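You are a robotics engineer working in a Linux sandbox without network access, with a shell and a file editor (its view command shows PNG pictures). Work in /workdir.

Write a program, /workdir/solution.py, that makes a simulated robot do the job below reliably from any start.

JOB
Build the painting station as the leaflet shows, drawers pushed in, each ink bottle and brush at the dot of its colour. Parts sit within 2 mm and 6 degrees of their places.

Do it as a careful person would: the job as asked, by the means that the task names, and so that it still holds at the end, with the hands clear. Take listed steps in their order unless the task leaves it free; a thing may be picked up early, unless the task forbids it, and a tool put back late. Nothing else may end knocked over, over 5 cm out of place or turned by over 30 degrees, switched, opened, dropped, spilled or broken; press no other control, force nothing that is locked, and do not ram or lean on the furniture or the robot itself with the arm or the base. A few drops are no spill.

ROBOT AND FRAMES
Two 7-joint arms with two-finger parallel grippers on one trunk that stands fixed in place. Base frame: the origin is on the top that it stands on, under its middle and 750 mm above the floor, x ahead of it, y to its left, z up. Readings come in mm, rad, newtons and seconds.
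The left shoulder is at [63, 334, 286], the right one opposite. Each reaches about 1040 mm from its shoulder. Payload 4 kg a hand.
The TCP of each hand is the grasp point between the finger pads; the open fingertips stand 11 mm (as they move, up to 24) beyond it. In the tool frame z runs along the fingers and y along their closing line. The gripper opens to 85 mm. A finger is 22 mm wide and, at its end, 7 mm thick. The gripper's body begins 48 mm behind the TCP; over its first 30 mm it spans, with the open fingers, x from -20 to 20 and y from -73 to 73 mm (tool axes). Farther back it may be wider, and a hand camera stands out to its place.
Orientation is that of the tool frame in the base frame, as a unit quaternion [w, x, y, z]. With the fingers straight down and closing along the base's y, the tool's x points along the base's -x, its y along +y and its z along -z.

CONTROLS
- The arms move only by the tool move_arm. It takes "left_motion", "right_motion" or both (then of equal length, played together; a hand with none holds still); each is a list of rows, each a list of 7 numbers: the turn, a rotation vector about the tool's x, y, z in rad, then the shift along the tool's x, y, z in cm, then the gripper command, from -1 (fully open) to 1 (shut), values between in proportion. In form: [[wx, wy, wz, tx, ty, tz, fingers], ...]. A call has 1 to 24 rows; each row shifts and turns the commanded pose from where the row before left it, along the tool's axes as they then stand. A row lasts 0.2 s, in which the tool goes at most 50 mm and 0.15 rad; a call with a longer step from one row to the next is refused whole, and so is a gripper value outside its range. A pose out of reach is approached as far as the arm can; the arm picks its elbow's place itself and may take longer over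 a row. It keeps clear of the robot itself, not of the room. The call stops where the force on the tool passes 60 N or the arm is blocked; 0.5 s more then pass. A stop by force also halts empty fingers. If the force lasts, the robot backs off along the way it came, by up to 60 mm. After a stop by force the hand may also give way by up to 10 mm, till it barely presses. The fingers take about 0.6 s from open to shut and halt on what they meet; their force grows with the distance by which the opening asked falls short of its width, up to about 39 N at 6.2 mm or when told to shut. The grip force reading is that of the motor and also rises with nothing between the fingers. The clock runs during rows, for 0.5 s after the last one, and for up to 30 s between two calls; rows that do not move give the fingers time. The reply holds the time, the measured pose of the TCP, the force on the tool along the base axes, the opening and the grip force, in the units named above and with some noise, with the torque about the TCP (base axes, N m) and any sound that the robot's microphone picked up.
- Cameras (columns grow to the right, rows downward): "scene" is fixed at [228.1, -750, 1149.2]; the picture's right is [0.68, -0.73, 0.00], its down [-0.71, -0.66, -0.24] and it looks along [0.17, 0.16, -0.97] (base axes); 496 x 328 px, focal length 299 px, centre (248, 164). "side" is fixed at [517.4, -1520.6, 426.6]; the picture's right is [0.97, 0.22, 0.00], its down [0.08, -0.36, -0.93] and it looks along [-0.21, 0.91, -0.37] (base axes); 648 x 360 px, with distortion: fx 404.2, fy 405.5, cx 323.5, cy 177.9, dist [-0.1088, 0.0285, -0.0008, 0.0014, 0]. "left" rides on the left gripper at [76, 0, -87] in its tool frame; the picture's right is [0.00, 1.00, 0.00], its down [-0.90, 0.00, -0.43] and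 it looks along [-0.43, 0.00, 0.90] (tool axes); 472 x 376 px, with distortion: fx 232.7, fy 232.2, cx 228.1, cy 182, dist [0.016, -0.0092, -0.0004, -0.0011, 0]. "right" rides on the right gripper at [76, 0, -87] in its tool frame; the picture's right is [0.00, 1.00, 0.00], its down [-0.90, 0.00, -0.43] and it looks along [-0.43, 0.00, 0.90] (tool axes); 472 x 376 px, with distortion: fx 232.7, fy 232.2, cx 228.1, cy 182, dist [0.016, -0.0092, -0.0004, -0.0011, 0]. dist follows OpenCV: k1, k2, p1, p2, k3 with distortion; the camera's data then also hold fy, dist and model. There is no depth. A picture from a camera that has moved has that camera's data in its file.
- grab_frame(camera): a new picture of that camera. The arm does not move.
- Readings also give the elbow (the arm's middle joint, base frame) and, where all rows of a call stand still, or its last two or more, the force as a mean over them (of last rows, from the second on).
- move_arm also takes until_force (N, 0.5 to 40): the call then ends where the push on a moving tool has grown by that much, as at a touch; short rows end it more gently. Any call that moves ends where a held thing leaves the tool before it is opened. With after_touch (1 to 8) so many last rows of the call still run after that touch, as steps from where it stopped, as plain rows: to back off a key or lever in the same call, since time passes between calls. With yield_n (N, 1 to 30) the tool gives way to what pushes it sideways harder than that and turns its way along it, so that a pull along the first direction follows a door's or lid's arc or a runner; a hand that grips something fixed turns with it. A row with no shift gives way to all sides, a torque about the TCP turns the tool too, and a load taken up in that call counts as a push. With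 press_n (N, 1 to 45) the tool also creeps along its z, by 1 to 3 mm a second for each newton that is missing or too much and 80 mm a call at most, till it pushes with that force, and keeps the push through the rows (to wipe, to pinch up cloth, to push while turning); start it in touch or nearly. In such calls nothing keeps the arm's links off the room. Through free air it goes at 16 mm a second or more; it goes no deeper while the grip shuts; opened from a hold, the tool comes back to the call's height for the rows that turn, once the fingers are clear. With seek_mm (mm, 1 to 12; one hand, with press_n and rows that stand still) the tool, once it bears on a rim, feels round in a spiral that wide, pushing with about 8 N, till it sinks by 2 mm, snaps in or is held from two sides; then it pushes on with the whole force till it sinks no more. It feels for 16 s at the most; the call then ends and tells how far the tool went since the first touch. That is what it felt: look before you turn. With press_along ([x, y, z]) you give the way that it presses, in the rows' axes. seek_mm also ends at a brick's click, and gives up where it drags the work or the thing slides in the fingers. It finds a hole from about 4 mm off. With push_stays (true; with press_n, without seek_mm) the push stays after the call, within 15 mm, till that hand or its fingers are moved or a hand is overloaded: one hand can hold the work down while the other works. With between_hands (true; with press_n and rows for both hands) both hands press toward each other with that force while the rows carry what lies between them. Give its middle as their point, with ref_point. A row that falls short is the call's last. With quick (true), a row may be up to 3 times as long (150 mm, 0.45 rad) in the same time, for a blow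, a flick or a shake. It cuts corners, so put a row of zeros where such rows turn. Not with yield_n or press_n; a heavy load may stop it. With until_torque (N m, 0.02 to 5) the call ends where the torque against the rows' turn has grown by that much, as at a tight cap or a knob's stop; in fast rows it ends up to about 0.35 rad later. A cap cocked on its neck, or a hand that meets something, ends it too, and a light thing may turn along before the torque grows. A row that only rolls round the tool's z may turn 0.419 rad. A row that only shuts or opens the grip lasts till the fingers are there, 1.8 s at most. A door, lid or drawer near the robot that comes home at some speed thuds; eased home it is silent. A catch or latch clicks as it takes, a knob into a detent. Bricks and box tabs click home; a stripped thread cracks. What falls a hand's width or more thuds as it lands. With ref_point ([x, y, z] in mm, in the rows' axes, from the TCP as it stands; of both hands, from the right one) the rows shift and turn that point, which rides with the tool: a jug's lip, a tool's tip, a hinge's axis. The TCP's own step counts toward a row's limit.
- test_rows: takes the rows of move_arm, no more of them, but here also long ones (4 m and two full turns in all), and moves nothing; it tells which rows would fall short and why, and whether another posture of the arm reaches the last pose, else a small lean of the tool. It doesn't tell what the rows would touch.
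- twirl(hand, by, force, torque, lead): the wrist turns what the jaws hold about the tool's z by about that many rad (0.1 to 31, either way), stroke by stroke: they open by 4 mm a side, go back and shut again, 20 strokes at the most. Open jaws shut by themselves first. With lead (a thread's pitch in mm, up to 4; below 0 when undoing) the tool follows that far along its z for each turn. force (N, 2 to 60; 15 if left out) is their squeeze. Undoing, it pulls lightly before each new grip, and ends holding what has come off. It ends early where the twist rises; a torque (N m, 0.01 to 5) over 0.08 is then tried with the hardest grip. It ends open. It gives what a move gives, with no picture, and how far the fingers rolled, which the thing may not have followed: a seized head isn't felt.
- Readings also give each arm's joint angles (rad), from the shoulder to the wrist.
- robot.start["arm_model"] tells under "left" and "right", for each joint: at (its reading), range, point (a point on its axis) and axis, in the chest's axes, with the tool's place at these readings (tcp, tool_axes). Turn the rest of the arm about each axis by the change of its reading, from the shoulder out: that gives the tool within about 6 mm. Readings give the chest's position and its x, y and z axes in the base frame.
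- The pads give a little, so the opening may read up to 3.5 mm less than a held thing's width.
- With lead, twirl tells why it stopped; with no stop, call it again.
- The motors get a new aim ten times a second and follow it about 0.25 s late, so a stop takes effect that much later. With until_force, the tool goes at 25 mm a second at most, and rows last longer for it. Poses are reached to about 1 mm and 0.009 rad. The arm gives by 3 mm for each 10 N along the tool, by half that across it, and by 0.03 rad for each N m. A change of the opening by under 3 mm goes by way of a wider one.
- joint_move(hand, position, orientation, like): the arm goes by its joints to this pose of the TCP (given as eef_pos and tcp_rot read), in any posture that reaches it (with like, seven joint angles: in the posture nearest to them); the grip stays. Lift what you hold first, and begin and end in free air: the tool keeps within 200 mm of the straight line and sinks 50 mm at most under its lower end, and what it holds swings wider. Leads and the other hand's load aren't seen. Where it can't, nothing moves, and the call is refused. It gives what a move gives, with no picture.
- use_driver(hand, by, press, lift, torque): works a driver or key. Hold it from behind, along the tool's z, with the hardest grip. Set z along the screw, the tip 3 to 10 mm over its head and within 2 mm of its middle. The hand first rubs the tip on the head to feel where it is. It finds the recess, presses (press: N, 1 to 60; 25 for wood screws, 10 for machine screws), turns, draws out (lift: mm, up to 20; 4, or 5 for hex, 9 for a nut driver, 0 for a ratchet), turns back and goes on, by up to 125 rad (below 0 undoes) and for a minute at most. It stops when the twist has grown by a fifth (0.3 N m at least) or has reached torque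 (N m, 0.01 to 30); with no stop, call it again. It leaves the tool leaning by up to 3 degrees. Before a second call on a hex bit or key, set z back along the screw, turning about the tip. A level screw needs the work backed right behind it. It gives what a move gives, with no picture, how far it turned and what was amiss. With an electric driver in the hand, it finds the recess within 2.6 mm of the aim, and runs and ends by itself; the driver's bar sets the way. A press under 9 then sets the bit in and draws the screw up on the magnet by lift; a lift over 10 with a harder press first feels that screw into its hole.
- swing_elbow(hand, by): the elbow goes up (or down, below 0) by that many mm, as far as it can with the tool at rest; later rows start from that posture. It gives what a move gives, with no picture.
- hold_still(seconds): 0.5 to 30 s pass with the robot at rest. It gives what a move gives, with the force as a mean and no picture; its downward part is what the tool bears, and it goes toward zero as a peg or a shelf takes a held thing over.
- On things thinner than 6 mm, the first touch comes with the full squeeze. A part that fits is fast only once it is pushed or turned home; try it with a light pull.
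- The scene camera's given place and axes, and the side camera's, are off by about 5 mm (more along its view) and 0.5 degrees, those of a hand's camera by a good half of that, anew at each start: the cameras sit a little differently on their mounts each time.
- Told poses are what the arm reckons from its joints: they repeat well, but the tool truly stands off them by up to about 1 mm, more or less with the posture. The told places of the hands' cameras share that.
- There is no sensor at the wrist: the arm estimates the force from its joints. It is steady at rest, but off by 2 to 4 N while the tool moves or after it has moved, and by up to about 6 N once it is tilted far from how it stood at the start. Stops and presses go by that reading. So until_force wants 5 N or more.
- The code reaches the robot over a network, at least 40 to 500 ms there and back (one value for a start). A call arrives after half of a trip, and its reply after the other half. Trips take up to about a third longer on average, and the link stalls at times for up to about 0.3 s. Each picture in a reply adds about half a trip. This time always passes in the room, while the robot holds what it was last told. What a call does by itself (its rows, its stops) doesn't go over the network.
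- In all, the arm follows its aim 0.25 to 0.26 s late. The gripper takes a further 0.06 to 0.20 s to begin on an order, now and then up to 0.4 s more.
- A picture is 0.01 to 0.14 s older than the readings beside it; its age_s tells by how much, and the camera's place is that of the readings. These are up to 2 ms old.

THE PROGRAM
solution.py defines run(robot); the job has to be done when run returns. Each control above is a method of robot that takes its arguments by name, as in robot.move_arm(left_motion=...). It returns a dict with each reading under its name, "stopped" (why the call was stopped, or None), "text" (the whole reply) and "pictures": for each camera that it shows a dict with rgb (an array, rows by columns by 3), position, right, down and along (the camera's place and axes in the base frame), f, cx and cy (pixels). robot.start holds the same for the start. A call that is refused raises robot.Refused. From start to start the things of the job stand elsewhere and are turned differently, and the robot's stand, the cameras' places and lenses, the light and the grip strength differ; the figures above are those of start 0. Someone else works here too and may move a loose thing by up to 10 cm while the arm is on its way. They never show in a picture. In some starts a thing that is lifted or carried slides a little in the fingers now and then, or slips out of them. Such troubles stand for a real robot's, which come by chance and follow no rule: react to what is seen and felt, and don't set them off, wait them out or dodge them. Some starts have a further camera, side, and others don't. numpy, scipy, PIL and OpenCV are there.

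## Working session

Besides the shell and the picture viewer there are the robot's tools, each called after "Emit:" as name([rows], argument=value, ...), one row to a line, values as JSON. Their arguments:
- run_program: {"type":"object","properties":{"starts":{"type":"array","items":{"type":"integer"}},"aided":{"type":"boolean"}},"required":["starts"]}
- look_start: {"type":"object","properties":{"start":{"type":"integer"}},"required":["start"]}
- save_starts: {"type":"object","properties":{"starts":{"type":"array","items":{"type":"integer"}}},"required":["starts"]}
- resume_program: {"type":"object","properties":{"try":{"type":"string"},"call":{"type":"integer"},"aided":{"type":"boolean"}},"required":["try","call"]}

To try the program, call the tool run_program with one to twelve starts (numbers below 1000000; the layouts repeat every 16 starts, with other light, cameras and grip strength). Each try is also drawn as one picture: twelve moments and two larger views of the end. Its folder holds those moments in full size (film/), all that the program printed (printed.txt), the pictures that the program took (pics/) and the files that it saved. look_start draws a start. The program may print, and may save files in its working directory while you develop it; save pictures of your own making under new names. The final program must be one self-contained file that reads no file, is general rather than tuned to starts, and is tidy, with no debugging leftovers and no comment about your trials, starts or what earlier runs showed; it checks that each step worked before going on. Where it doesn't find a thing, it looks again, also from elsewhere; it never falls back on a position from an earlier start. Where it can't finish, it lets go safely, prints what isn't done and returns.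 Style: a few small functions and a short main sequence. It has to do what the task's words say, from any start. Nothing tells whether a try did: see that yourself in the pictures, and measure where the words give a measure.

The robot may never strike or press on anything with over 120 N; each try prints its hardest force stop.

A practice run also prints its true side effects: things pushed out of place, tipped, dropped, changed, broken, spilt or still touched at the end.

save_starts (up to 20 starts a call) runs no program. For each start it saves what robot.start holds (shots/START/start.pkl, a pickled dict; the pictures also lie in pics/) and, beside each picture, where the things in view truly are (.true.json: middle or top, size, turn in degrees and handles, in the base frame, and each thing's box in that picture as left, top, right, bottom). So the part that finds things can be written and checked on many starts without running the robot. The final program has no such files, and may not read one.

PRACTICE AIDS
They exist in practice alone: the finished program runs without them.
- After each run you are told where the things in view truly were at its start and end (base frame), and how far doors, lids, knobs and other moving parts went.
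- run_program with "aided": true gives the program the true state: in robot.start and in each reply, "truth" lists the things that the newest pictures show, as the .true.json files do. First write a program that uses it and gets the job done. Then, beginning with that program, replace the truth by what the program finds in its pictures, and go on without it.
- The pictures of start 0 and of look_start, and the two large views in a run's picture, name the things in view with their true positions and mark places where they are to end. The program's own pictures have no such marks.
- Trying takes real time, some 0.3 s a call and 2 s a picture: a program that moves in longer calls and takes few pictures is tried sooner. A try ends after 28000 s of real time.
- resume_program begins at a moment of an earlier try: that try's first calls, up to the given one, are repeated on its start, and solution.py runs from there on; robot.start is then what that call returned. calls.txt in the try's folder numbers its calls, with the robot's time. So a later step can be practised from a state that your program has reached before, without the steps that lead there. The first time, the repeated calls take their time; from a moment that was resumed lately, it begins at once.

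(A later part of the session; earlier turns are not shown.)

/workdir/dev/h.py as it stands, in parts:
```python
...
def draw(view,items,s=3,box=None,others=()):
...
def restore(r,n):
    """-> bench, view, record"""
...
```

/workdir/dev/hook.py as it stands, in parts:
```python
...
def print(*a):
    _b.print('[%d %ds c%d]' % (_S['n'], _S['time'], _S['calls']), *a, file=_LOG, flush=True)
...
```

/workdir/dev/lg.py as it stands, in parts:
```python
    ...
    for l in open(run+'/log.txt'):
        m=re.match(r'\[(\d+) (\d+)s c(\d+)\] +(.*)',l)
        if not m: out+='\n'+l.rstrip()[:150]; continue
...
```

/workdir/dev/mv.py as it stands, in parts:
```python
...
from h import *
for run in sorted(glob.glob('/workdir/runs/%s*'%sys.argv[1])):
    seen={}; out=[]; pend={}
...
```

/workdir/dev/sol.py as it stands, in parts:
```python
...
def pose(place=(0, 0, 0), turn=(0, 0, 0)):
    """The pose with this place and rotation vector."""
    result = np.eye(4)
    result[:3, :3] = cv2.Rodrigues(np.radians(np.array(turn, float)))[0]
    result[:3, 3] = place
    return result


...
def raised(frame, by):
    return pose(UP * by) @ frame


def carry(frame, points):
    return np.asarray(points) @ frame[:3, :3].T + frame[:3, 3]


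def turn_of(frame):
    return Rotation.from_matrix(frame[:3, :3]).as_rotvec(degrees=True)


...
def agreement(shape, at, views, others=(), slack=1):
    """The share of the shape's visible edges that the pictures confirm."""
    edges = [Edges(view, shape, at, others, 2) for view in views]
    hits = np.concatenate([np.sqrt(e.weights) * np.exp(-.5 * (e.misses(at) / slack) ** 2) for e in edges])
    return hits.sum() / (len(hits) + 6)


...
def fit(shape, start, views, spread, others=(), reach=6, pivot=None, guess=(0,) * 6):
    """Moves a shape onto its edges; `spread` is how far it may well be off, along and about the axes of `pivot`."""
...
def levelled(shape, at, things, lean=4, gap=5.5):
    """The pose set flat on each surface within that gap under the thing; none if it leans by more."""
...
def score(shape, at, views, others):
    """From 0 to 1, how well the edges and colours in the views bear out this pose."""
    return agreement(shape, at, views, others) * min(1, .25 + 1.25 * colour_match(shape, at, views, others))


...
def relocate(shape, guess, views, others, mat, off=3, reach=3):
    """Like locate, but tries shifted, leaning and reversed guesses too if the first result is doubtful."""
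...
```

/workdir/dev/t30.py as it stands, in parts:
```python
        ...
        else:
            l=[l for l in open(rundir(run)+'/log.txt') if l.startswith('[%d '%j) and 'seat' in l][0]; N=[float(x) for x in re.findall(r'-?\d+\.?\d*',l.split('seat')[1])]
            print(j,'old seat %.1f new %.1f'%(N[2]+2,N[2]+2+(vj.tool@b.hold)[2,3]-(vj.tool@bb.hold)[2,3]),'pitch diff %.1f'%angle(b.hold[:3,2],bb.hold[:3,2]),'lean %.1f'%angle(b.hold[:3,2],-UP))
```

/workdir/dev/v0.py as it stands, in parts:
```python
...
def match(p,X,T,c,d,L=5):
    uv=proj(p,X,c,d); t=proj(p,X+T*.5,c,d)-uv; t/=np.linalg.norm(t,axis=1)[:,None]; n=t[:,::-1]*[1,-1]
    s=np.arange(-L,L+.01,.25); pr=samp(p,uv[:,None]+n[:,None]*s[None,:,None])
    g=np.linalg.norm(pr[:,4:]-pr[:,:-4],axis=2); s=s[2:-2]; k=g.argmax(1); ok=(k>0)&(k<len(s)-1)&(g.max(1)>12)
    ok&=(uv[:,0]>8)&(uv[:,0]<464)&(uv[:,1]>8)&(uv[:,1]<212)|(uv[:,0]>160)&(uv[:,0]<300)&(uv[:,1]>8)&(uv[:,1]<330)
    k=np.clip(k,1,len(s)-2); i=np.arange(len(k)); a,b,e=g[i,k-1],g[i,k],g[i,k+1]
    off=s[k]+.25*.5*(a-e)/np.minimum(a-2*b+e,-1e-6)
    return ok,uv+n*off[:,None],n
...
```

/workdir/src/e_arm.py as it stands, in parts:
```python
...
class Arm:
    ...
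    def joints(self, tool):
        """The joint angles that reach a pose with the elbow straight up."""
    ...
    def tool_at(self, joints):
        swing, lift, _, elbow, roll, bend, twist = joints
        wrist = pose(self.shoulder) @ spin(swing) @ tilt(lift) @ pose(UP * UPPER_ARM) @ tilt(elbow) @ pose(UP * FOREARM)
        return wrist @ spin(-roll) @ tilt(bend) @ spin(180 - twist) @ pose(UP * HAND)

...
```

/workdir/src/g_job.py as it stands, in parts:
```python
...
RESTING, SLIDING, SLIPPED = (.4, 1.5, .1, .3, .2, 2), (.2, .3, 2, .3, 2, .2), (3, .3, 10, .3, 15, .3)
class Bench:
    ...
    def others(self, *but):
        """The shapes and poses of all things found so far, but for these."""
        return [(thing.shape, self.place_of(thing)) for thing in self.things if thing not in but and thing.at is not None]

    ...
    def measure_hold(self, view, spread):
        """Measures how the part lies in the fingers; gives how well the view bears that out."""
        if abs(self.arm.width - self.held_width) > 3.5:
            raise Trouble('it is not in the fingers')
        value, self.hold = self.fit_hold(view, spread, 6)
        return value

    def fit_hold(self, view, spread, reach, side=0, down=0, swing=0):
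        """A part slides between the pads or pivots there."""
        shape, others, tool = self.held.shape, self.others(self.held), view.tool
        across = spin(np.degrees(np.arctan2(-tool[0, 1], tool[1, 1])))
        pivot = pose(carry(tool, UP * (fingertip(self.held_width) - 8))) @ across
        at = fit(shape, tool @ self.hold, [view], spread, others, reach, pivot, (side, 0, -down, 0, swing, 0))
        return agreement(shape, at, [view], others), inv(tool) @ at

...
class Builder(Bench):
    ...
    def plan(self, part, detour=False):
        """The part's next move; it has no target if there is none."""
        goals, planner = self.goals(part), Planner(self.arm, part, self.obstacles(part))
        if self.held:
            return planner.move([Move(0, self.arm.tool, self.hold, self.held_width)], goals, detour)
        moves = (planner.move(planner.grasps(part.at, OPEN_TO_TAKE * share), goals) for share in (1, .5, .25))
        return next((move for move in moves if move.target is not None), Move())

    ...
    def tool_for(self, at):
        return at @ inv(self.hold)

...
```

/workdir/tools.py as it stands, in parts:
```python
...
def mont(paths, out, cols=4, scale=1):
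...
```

View /workdir/runs/019_start62/film.png

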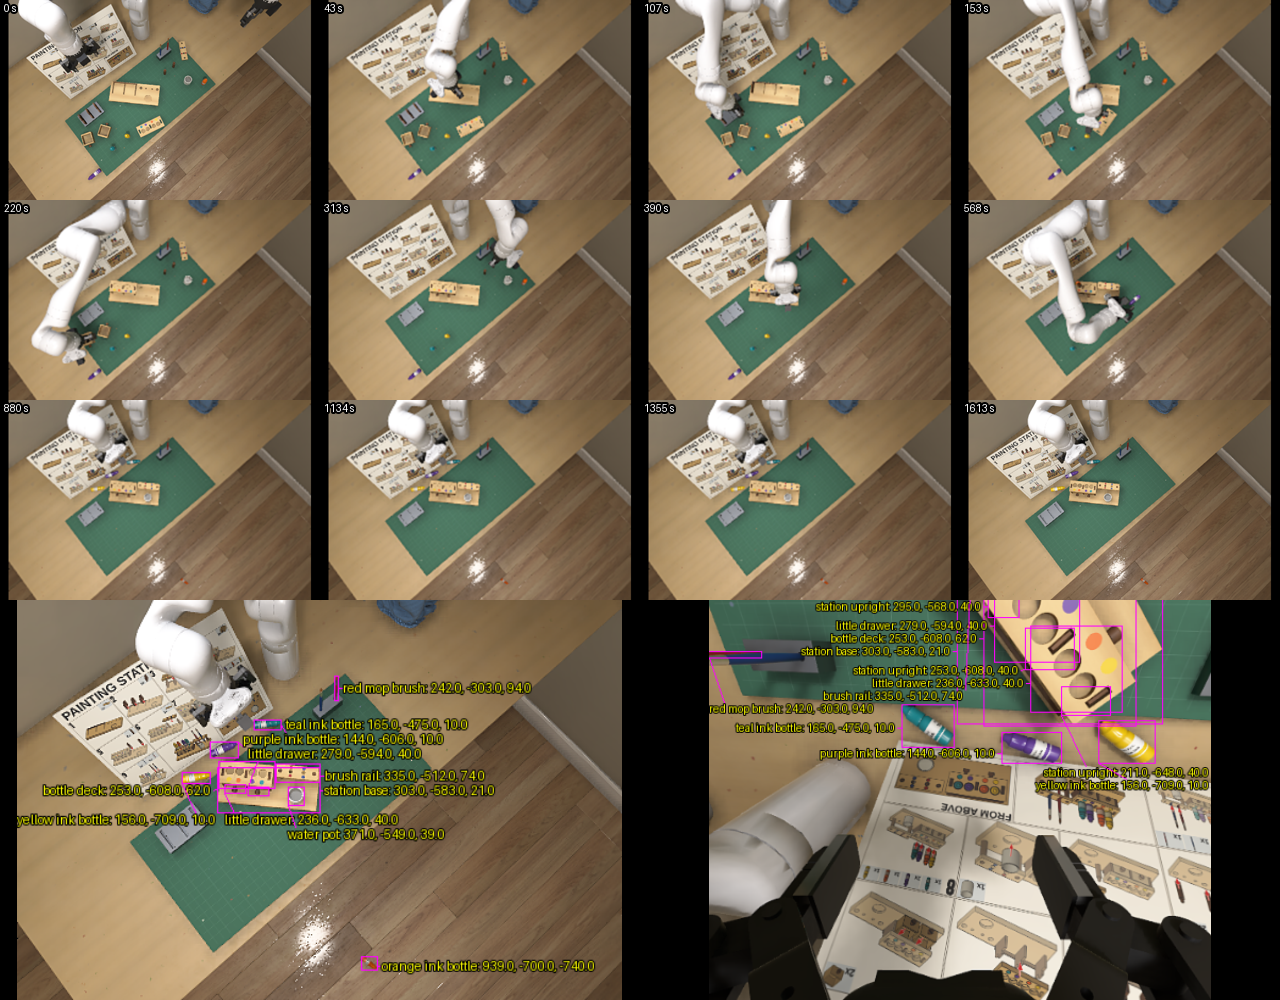

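```bash
cd /workdir && grep -n -A22 '^\[102 ' runs/019_start62/log.txt | head -50; grep -n -E '^ *3(1[5-9]|2[0-9]|3[0-9]|4[0-9])\b' runs/019_start62/calls.txt | cut -c1-220 | head -50
```

```text
175:[102 612s c315]    goal [0.58 0.18 0.1 ] [0.1 0.  0.2] agree 0.81
176:[102 612s c315]    sits [-0.05  0.86 -0.15] [ 0.2 -0.3  0.2] 0.86 True
177:[102 612s c315] teal bottle
178:[102 618s c317]       hold_still [-50.  53.   8.  52.  -7.  76.  33.]
179-[103 618s c318]    plan teal bottle [ 439.8 -832.2   12.5] score 0.84 cost 3.1 tilt 3/15
180-[103 629s c322]       joint_move [ -51.   55.    3.   47.   -1.   81. -154.]
181-[104 635s c325]    hold [-1.14 -0.   -0.15] [ 0.3  0.1 -2.7] agree 0.29
182-[104 649s c330]       joint_move [-34.  11.   0. 113.  17.  60.  66.]
183-[104 651s c331]       stopped: stopped in row 4 (right hand): the held thing left the tool; the commanded pose is now the measured one
184-[104 651s c331]       text: heard: thud
185-[104 651s c331] teal bottle: the arm was stopped (stopped in row 4 (right hand): the held thing left the tool; the commanded pose is now the measured one)
186-[104 654s c333]       text: heard: thud, thud, thud
187-[104 654s c333]    search: teal bottle
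188-[106 658s c337]    found: [ 147. -504.   10.] [ 0.54  0.84 -0.  ]
189-[107 690s c339] teal bottle: no grip reaches it
190-[108 753s c343] teal bottle: no grip reaches it
191-[109 817s c347] teal bottle: no grip reaches it
192-[110 880s c351] teal bottle: no grip reaches it
193-[111 943s c355] teal bottle: no grip reaches it
194-[112 1007s c359] teal bottle: no grip reaches it
195-[113 1070s c363] teal bottle: no grip reaches it
196-[114 1133s c367] teal bottle: no grip reaches it
197-[115 1197s c371] teal bottle: no grip reaches it
198-[116 1260s c375] teal bottle: no grip reaches it
199-[117 1324s c379] teal bottle: no grip reaches it
200-[118 1387s c383] teal bottle: no grip reaches it
315:315 612.9 s grab_frame
316:316 617.3 s move_arm
317:317 618.4 s hold_still
318:318 618.5 s grab_frame
319:319 625.4 s move_arm
320:320 626.2 s move_arm
321:321 627.0 s move_arm
322:322 629.8 s joint_move
323:323 634.1 s move_arm
324:324 635.5 s move_arm
325:325 635.5 s grab_frame
326:326 637.0 s move_arm
327:327 642.4 s move_arm
328:328 645.3 s move_arm
329:329 646.1 s move_arm
330:330 649.5 s joint_move
331:331 651.3 s move_arm
332:332 652.5 s move_arm
333:333 654.2 s move_arm
334:334 656.8 s move_arm
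335:335 656.8 s grab_frame
336:336 658.8 s move_arm
337:337 658.8 s grab_frame
338:338 690.4 s move_arm
339:339 690.5 s grab_frame
340:340 721.6 s move_arm
341:341 722.8 s move_arm
342:342 753.8 s move_arm
343:343 753.8 s grab_frame
344:344 785.0 s move_arm
345:345 786.2 s move_arm
346:346 817.1 s move_arm
347:347 817.2 s grab_frame
348:348 848.4 s move_arm
349:349 849.5 s move_arm
```

```bash
cd /workdir && cat dev/show.py; cd dev && python show.py 019_start62 101 102 103 104 s=1 c=2 raw
```

```text
# show.py run n n n ... [s=2] [c=3] [raw] [box=l,t,r,b]
from h import *
o=dict(a.split('=') for a in sys.argv[2:] if '=' in a); s=int(o.get('s',1)); ims=[]
for n in [int(a) for a in sys.argv[2:] if a.isdigit()]:
    b,v,d=restore(sys.argv[1],n); im=draw(v,[] if 'raw' in sys.argv else b.others(),s)
    if 'box' in o: l,t,r,bt=[int(x)*s for x in o['box'].split(',')]; im=im[t:bt,l:r].copy()
    ims.append(label(im,f"{n} {d['tag']}"))
mont(ims,'/workdir/v/a.png',int(o.get('c',3)))
```

View /workdir/v/a.png

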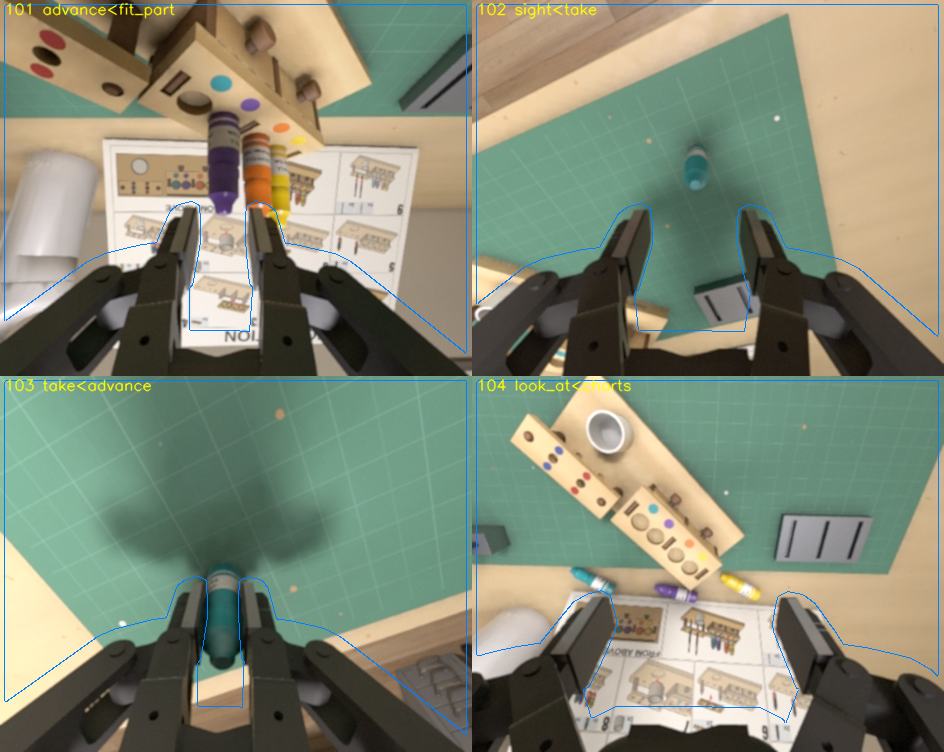

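```bash
cd /workdir/dev && cat > t31.py <<'EOF'
from h import *
b,v,d=restore('019_start62',103)
b2,v2,d2=restore('019_start62',104)
print(d['last']['text'])
part=[p for p in b.parts if p.name=='teal bottle'][0]
print('at',part.at)
print([ (t['name'],t['centre']) for t in d['truth'] if 'teal' in t['name']])
# redo take
b1,v1,d1=restore('019_start62',102)
p1=[p for p in b1.parts if p.name=='teal bottle'][0]; p1.at=part.at
move=b1.plan(p1)
print('move tool',move.tool,'\nactual',v.tool)
b.held,b.hold,b.held_width=part,inv(v.tool)@move.tool@move.hold,move.width
print(b.measure_hold(v,RESTING)); print('hold',b.hold)
b.arm.tool=raised(v.tool,45)
m=b.plan(part); print(m.cost); T=m.target; tool=b.tool_for(T); print('target tool',tool, b.arm.joints(tool))
print('in station',inv(b.base.at)@tool)
ang=[-34,11,0,113,17,60,66]; t=b.arm.tool_at(ang); print('after JM',t, inv(b.base.at)@t)
print(d2['last']['text'])
EOF
python t31.py
```

```text
time: 635.5
left_eef_pos: [454.8, 176.7, 360.0]
left_tcp_rot: [0.0, 0.0, 1.0, 0.0]
left_ft_force: [0.3, 2.0, 0.1]
left_mean force: [0.19, 2.04, 0.38]
left_ft_torque: [-0.18, -0.08, -0.09]
left_width: 85.3
left_finger_force: 0.0
left_joint angles: [0.449, 0.262, 0.112, 1.381, -0.03, 1.499, 2.803]
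left_elbow: [161.1, 287.0, 691.9]
right_eef_pos: [450.2, -836.1, 57.3]
right_tcp_rot: [-0.022, 0.229, 0.973, 0.005]
right_ft_force: [0.7, 0.2, -2.0]
right_mean force: [0.71, 0.25, -2.16]
right_ft_torque: [-0.19, 0.06, 0.46]
right_width: 20.0
right_finger_force: 36.2
right_joint angles: [-0.881, 1.049, 0.066, 0.946, -0.04, 1.189, -2.674]
right_elbow: [288.0, -615.0, 495.1]
right joints allow a turn about the tool's z of: [0.698, -6.283]
chest position: [-0.1, 0.0, 285.8]
chest axes: [[1.0, 0.0, 0.0], [0.0, 1.0, 0.0], [0.0, 0.0, 1.0]]
at [[   0.96    0.09    0.27  439.82]
 [  -0.05    0.99   -0.14 -832.25]
 [  -0.28    0.12    0.95   12.51]
 [   0.      0.      0.      1.  ]]
[('teal ink bottle', [449.0, -836.0, 45.0])]
move tool [[  -0.89    0.45   -0.04  449.13]
 [   0.45    0.89    0.02 -836.9 ]
 [   0.05   -0.     -1.     57.39]
 [   0.      0.      0.      1.  ]] 
actual [[  -0.89    0.45   -0.04  449.89]
 [   0.45    0.89    0.02 -836.44]
 [   0.05    0.     -1.     57.01]
 [   0.      0.      0.      1.  ]]
0.2865498944408549
hold [[-0.96  0.05 -0.26  7.71]
 [ 0.04  1.    0.02 -0.77]
 [ 0.26  0.01 -0.97 44.79]
 [ 0.    0.    0.    1.  ]]
1.3665102375676357
target tool [[   0.74    0.65   -0.19  283.24]
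 [   0.62   -0.76   -0.18 -573.15]
 [  -0.26    0.02   -0.97  105.13]
 [   0.      0.      0.      1.  ]] [-33.6   24.02   0.   124.05  24.63  37.78  53.57]
in station [[ 0.96 -0.04 -0.26 -8.75]
 [-0.05 -1.   -0.01 20.84]
 [-0.26  0.02 -0.97 96.26]
 [ 0.    0.    0.    1.  ]]
after JM [[   0.73    0.66   -0.18  286.19]
 [   0.63   -0.75   -0.18 -577.07]
 [  -0.26    0.02   -0.97  224.56]
 [   0.      0.      0.      1.  ]] [[  0.97  -0.03  -0.26  -9.19]
 [ -0.03  -1.    -0.01  15.9 ]
 [ -0.26   0.02  -0.97 215.68]
 [  0.     0.     0.     1.  ]]
time: 656.8
left_eef_pos: [454.8, 176.7, 360.0]
left_tcp_rot: [0.0, 0.0, 1.0, 0.0]
left_ft_force: [0.5, 1.2, -0.4]
left_ft_torque: [-0.15, 0.01, -0.07]
left_width: 85.3
left_finger_force: 0.0
left_joint angles: [0.449, 0.262, 0.112, 1.381, -0.03, 1.499, 2.803]
left_elbow: [161.1, 287.0, 691.9]
right_eef_pos: [282.6, -643.2, 243.6]
right_tcp_rot: [-0.001, 1.0, 0.001, 0.0]
right_ft_force: [2.2, 0.6, -2.2]
right_ft_torque: [-0.19, 0.46, 0.17]
right_width: 84.7
right_finger_force: 0.0
right_joint angles: [-0.833, 0.246, 0.155, 1.789, -0.042, 1.11, 1.004]
right_elbow: [125.9, -410.2, 693.9]
right joints allow a turn about the tool's z of: [5.236, -2.269]
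chest position: [-0.1, 0.0, 285.8]
chest axes: [[1.0, 0.0, 0.0], [0.0, 1.0, 0.0], [0.0, 0.0, 1.0]]
```

```bash
cd /workdir && sed -n 1,200p runs/019_start47/log.txt | grep -A12 '^\[18 ' | head -20; sed -n 52,70p runs/019_start47/calls.txt; cd dev && python show.py 019_start47 19 20 21 22 s=1 c=2
```

```text
[18 93s c48]    goal [-0.48 -0.05  0.22] [-0.  0. -0.] agree 0.94
[18 93s c48]    sits [-0.07 -0.07  0.08] [-0.3 -0.1  0.1] 0.79 True
[18 93s c48] upright
[19 95s c50]    plan upright [ 244.5 -785.6   13.2] score 0.87 cost 0.3 tilt 0/0
[20 100s c54]    hold [-0.37  0.02 -0.04] [0.2 0.1 0.1] agree 0.71
[20 108s c57]       stopped: stopped in row 2 (right hand): the held thing left the tool; the commanded pose is now the measured one
[20 108s c57] upright: the arm was stopped (stopped in row 2 (right hand): the held thing left the tool; the commanded pose is now the measured one)
[20 111s c59]    search: upright
[22 117s c63]    found: [ 309. -620.   70.] [-0. -0. -1.]
[23 131s c65] upright: no grip reaches it
[24 164s c69] upright: no grip reaches it
[25 198s c73] upright: no grip reaches it
[26 232s c77] upright: no grip reaches it
[27 264s c81] upright: no grip reaches it
[28 296s c85] upright: no grip reaches it
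52 98.9 s move_arm
53 100.5 s move_arm
54 100.5 s grab_frame
55 102.0 s move_arm
56 107.3 s move_arm
57 108.5 s move_arm
58 109.6 s move_arm
59 111.4 s move_arm
60 115.1 s move_arm
61 115.2 s grab_frame
62 117.2 s move_arm
63 117.2 s grab_frame
64 131.3 s move_arm
65 131.3 s grab_frame
66 142.2 s move_arm
67 143.4 s move_arm
68 164.9 s move_arm
69 165.0 s grab_frame
70 175.9 s move_arm
```

View /workdir/v/a.png

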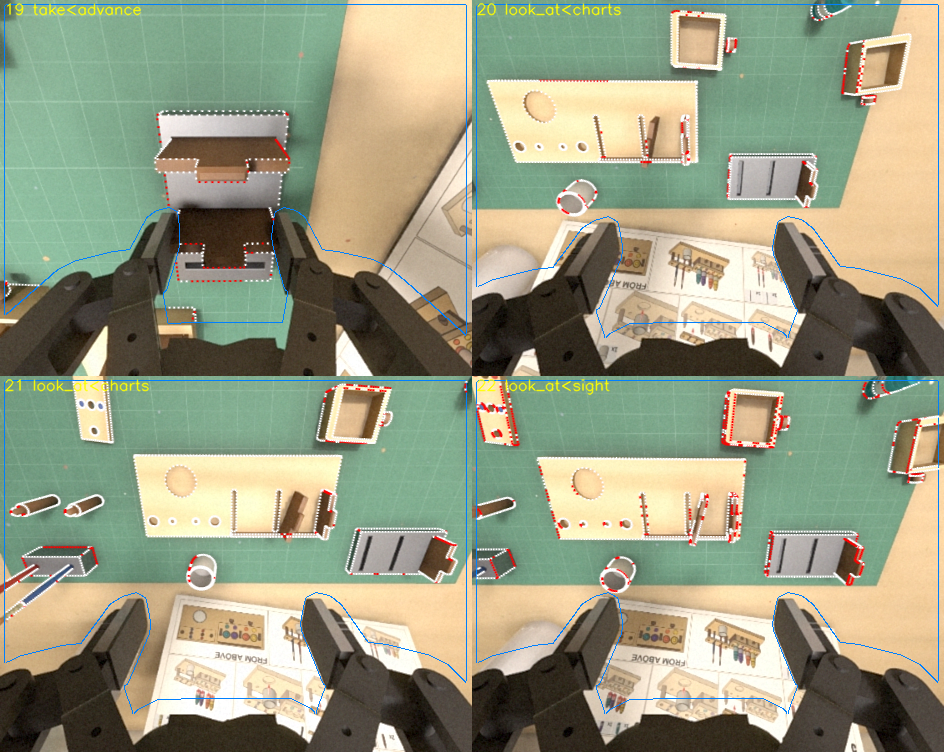

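```bash
cd /workdir/dev && cat > t32.py <<'EOF'
from h import *
b,v,d=restore('019_start62',102)
part=[p for p in b.parts if p.name=='teal bottle'][0]
print(part.at); O=b.others(part); S=part.shape
guess=part.at
free = fit(S, guess, [v], (4, 4, 3, 8, 8, 8), O, 1.7*6); print('free',free,score(S,free,[v],O))
for w in (3,6,12):
  for at in levelled(S,guess,[b.mat,*O]):
    f=fit(S,at,[v],(4,4,.4,.2,.2,8),O,w); print(w,f[:3,3],score(S,f,[v],O),agreement(S,f,[v],O))
t=pose((449.5,-836.6,9)); f=fit(S,t,[v],(1,1,.4,.2,.2,8),O,2); print(f[:3,3],score(S,f,[v],O))
at,val=relocate(S,guess,[v],O,b.mat,4,6); print(at,val)
c=(carry(t,S.middle),45)
mont([draw(v,[(S,x)],5,c) for x in (guess,f,at)]+[draw(v,[],5,c)],'/workdir/v/a.png',4)
EOF
python t32.py
```

```text
[[   1.      0.04    0.    448.54]
 [  -0.04    1.      0.   -836.74]
 [  -0.     -0.      1.      8.96]
 [   0.      0.      0.      1.  ]]
free [[   1.     -0.06    0.01  447.9 ]
 [   0.06    1.     -0.02 -835.52]
 [  -0.01    0.02    1.      8.25]
 [   0.      0.      0.      1.  ]] 0.6860504054972112
3 [ 448.68 -836.6     8.82] 0.6705467830966686 0.6705467830966686
6 [ 448.64 -836.61    8.82] 0.6604860255559484 0.6604860255559484
12 [ 448.7  -836.56    8.81] 0.6427308187777299 0.6427308187777299
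[ 448.72 -836.59    8.85] 0.6553950935440311
[[   0.96    0.09    0.27  439.82]
 [  -0.05    0.99   -0.14 -832.25]
 [  -0.28    0.12    0.95   12.51]
 [   0.      0.      0.      1.  ]] 0.8438394637007189
```

View /workdir/v/a.png

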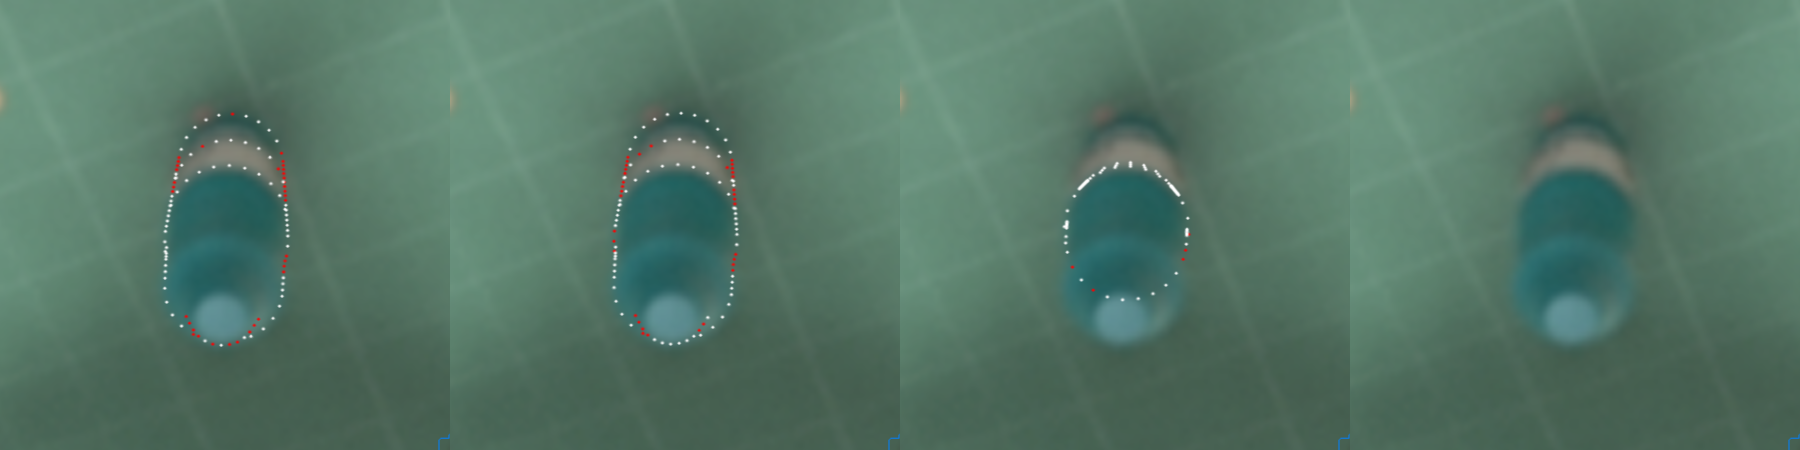

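```bash
cd /workdir/dev && grep -A14 '^\[18 .* upright' ../runs/019_start63/log.txt | head -24; cat > t33.py <<'EOF'
from h import *
ims=[]
for r,n in (('019_start63',20),('019_start63',21),('019_start62',14),('019_start63',28)):
    b,v,d=restore(r,n); S=b.held.shape; O=b.others(b.held); h0=b.hold
    c=(carry(v.tool@h0,S.middle),70)
    val,h=b.fit_hold(v,SLIDING,6)
    print(r,n,d['tag'],agreement(S,v.tool@h0,[v],O),val,turn_of(h@inv(h0)))
    ims+=[draw(v,[(S,v.tool@x)],3,c) for x in (h0,h)]
mont(ims,'/workdir/v/a.png',4)
EOF
python t33.py
```

```text
[18 103s c48] upright
[19 105s c50]    plan upright [ 244.8 -740.3   13. ] score 0.88 cost 0.3 tilt 0/0
[20 111s c54]    hold [-0.16 -0.43 -0.01] [ 0.1 -0.  -0.1] agree 0.72
[20 123s c59]       joint_move [-48.  18.   0. 113.   0.  49. 139.]
[21 124s c61]    hold [ 2.4  -0.04  1.33] [ 0.1  4.4 -0.1] agree 0.65
[21 124s c61]    slid: [-0.1  0.   1.4] [ 0.1  4.4 -0.1] agree 0.65
[21 124s c61] upright: it has shifted in the fingers
[21 137s c67]       joint_move [-50.  24.   0. 111.  -3.  48. -36.]
[22 138s c69]    hold [ 0.84  0.07 -1.49] [ 0.   1.8 -0.1] agree 0.60
[22 138s c69]    slid: [0.6 0.  3.5] [ 0.1 -4.9 -0.1] agree 0.84
[22 138s c69] upright: it has shifted in the fingers
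[23 144s c74]    hold [-0.01 -0.04  0.05] [0. 0. 0.] agree 0.86
[23 144s c74]    goal [-0.25 -0.29 -0.04] [-0.1  0.   0. ] agree 0.95
[24 145s c76]    hold [-0.02 -0.02 -0.12] [ 0.  -0.   0.1] agree 0.77
[24 145s c76]    goal [ 0.58 -0.07  0.15] [ 0.  -0.1  0. ] agree 0.94
019_start63 20 lower_to<line_up 0.4030597406678185 0.652329630269824 [ 0.11  4.36 -0.09]
019_start63 21 lower_to<line_up 0.5239655864255083 0.6023708073360747 [ 0.03  1.82 -0.1 ]
019_start62 14 lower_to<line_up 0.259060690639961 0.575082647644948 [-0.18  5.83  0.  ]
019_start63 28 lower_to<line_up 0.3466871503993195 0.5916051387270734 [-0.09  6.23 -0.13]
```

View /workdir/v/a.png

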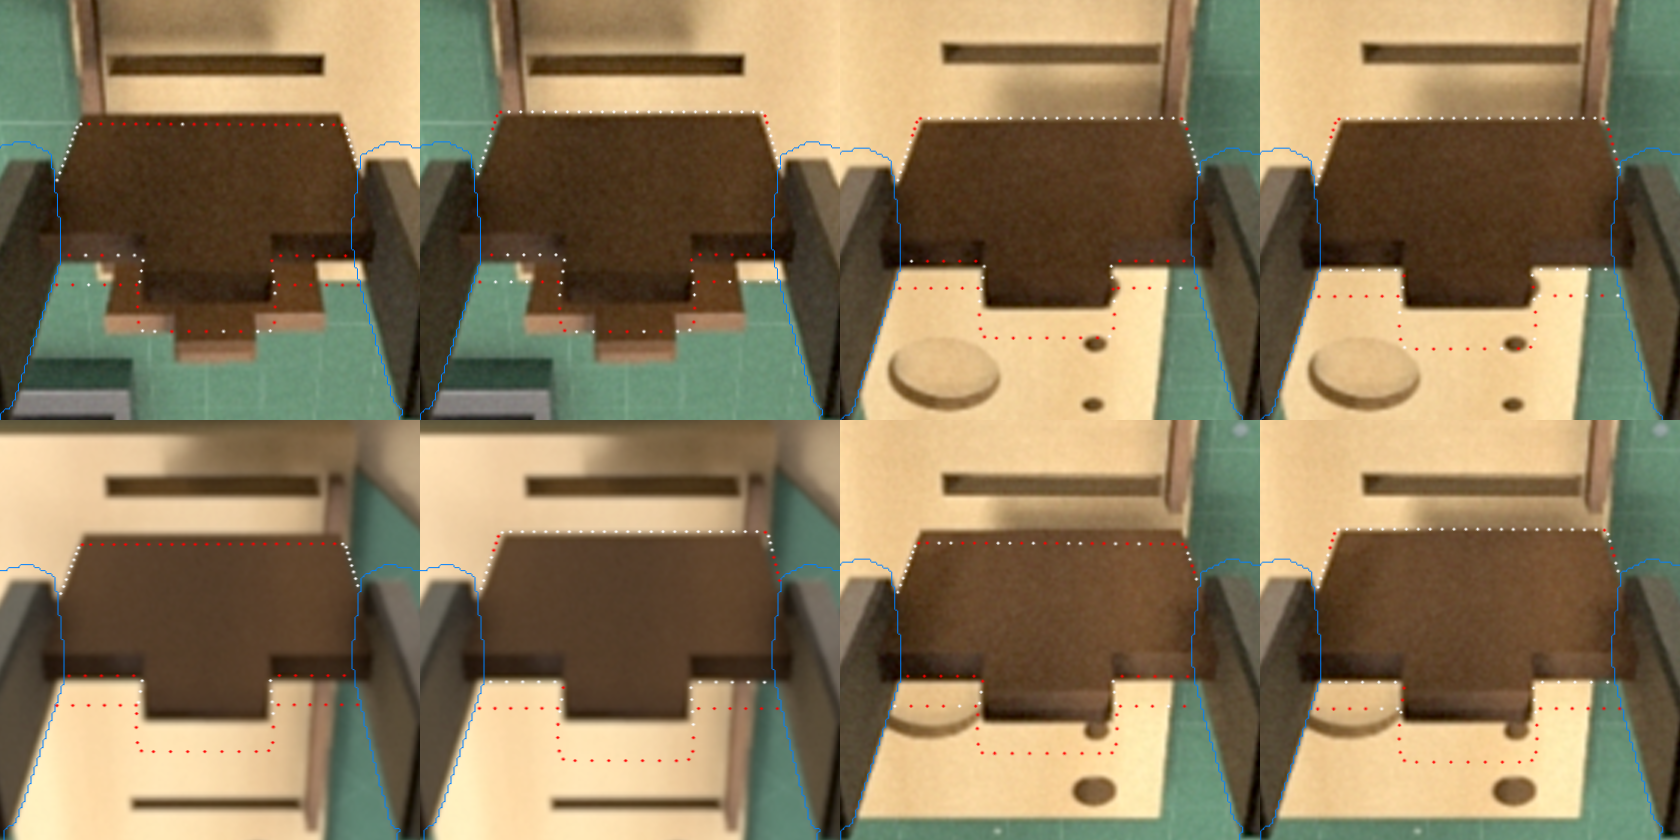

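```bash
cd /workdir && cat > dev/st.py <<'EOF'
# st.py runs... : score statistics by part and stage
import sys,re,glob,collections,numpy as np
D=collections.defaultdict(list)
for run in [r for a in sys.argv[1:] for r in sorted(glob.glob('/workdir/runs/%s*'%a))]:
    part=None;k=0
    for l in open(run+'/log.txt'):
        m=re.match(r'\[(\d+) (\d+)s c(\d+)\] +(.*)',l)
        if not m: continue
        n,t,c,r=m.groups(); w=r.split()[0]; N=[float(x) for x in re.findall(r'-?\d+\.?\d*',r)]
        if w=='plan': part=r[5:r.index('[')].strip(); part=part if 'teal' in part else part.split()[-1]; k=0; D[part,'sight'].append(N[-4])
        elif w=='hold': D[part,'hold%d'%min(k,1)].append(N[6]); k+=1
        elif w=='sits': D[part,'sits'].append(N[6])
for k in sorted(D,key=lambda k:k[::-1]): print(k,len(D[k]),np.percentile(D[k],[0,3,10,25,50,90]).round(2))
EOF
python dev/st.py 016 018 019
```

```text
('bottle', 'hold0') 63 [0.55 0.61 0.74 0.8  0.83 0.87]
('brush', 'hold0') 34 [0.72 0.75 0.76 0.79 0.83 0.85]
('deck', 'hold0') 23 [0.87 0.88 0.88 0.88 0.91 0.93]
('drawer', 'hold0') 53 [0.59 0.61 0.69 0.72 0.77 0.85]
('post', 'hold0') 39 [0.65 0.68 0.75 0.76 0.79 0.82]
('pot', 'hold0') 20 [0.84 0.84 0.87 0.89 0.9  0.91]
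('rail', 'hold0') 20 [0.9  0.91 0.91 0.91 0.92 0.93]
('teal bottle', 'hold0') 20 [0.29 0.49 0.75 0.8  0.81 0.85]
('upright', 'hold0') 60 [0.39 0.5  0.56 0.61 0.67 0.76]
('bottle', 'hold1') 177 [0.56 0.68 0.75 0.8  0.83 0.87]
('brush', 'hold1') 178 [0.48 0.65 0.72 0.81 0.85 0.89]
('deck', 'hold1') 58 [0.82 0.83 0.84 0.86 0.88 0.92]
('drawer', 'hold1') 94 [0.28 0.51 0.71 0.75 0.77 0.84]
('post', 'hold1') 115 [0.3  0.5  0.56 0.68 0.75 0.81]
('pot', 'hold1') 57 [0.74 0.81 0.83 0.85 0.87 0.89]
('rail', 'hold1') 58 [0.87 0.88 0.88 0.89 0.9  0.91]
('teal bottle', 'hold1') 54 [0.68 0.69 0.72 0.77 0.8  0.86]
('upright', 'hold1') 180 [0.37 0.65 0.72 0.77 0.82 0.87]
('bottle', 'sight') 63 [0.56 0.64 0.73 0.8  0.84 0.89]
('brush', 'sight') 34 [0.8  0.84 0.85 0.87 0.88 0.91]
('deck', 'sight') 23 [0.91 0.92 0.92 0.93 0.93 0.95]
('drawer', 'sight') 56 [0.54 0.61 0.84 0.86 0.88 0.89]
('post', 'sight') 39 [0.79 0.8  0.87 0.88 0.9  0.91]
('pot', 'sight') 20 [0.77 0.83 0.89 0.91 0.92 0.93]
('rail', 'sight') 20 [0.92 0.93 0.93 0.93 0.94 0.96]
('teal bottle', 'sight') 20 [0.73 0.74 0.76 0.8  0.82 0.87]
('upright', 'sight') 60 [0.82 0.84 0.85 0.86 0.88 0.9 ]
('bottle', 'sits') 57 [0.74 0.76 0.81 0.84 0.85 0.87]
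('brush', 'sits') 122 [0.14 0.46 0.74 0.8  0.84 0.88]
('deck', 'sits') 19 [0.82 0.83 0.83 0.86 0.88 0.9 ]
('drawer', 'sits') 38 [0.45 0.49 0.55 0.64 0.68 0.79]
('post', 'sits') 38 [0.67 0.72 0.77 0.81 0.83 0.86]
('pot', 'sits') 19 [0.85 0.85 0.86 0.88 0.9  0.92]
('rail', 'sits') 19 [0.82 0.83 0.85 0.86 0.9  0.92]
('teal bottle', 'sits') 18 [0.81 0.82 0.83 0.84 0.85 0.88]
('upright', 'sits') 58 [0.52 0.71 0.76 0.79 0.82 0.85]
```

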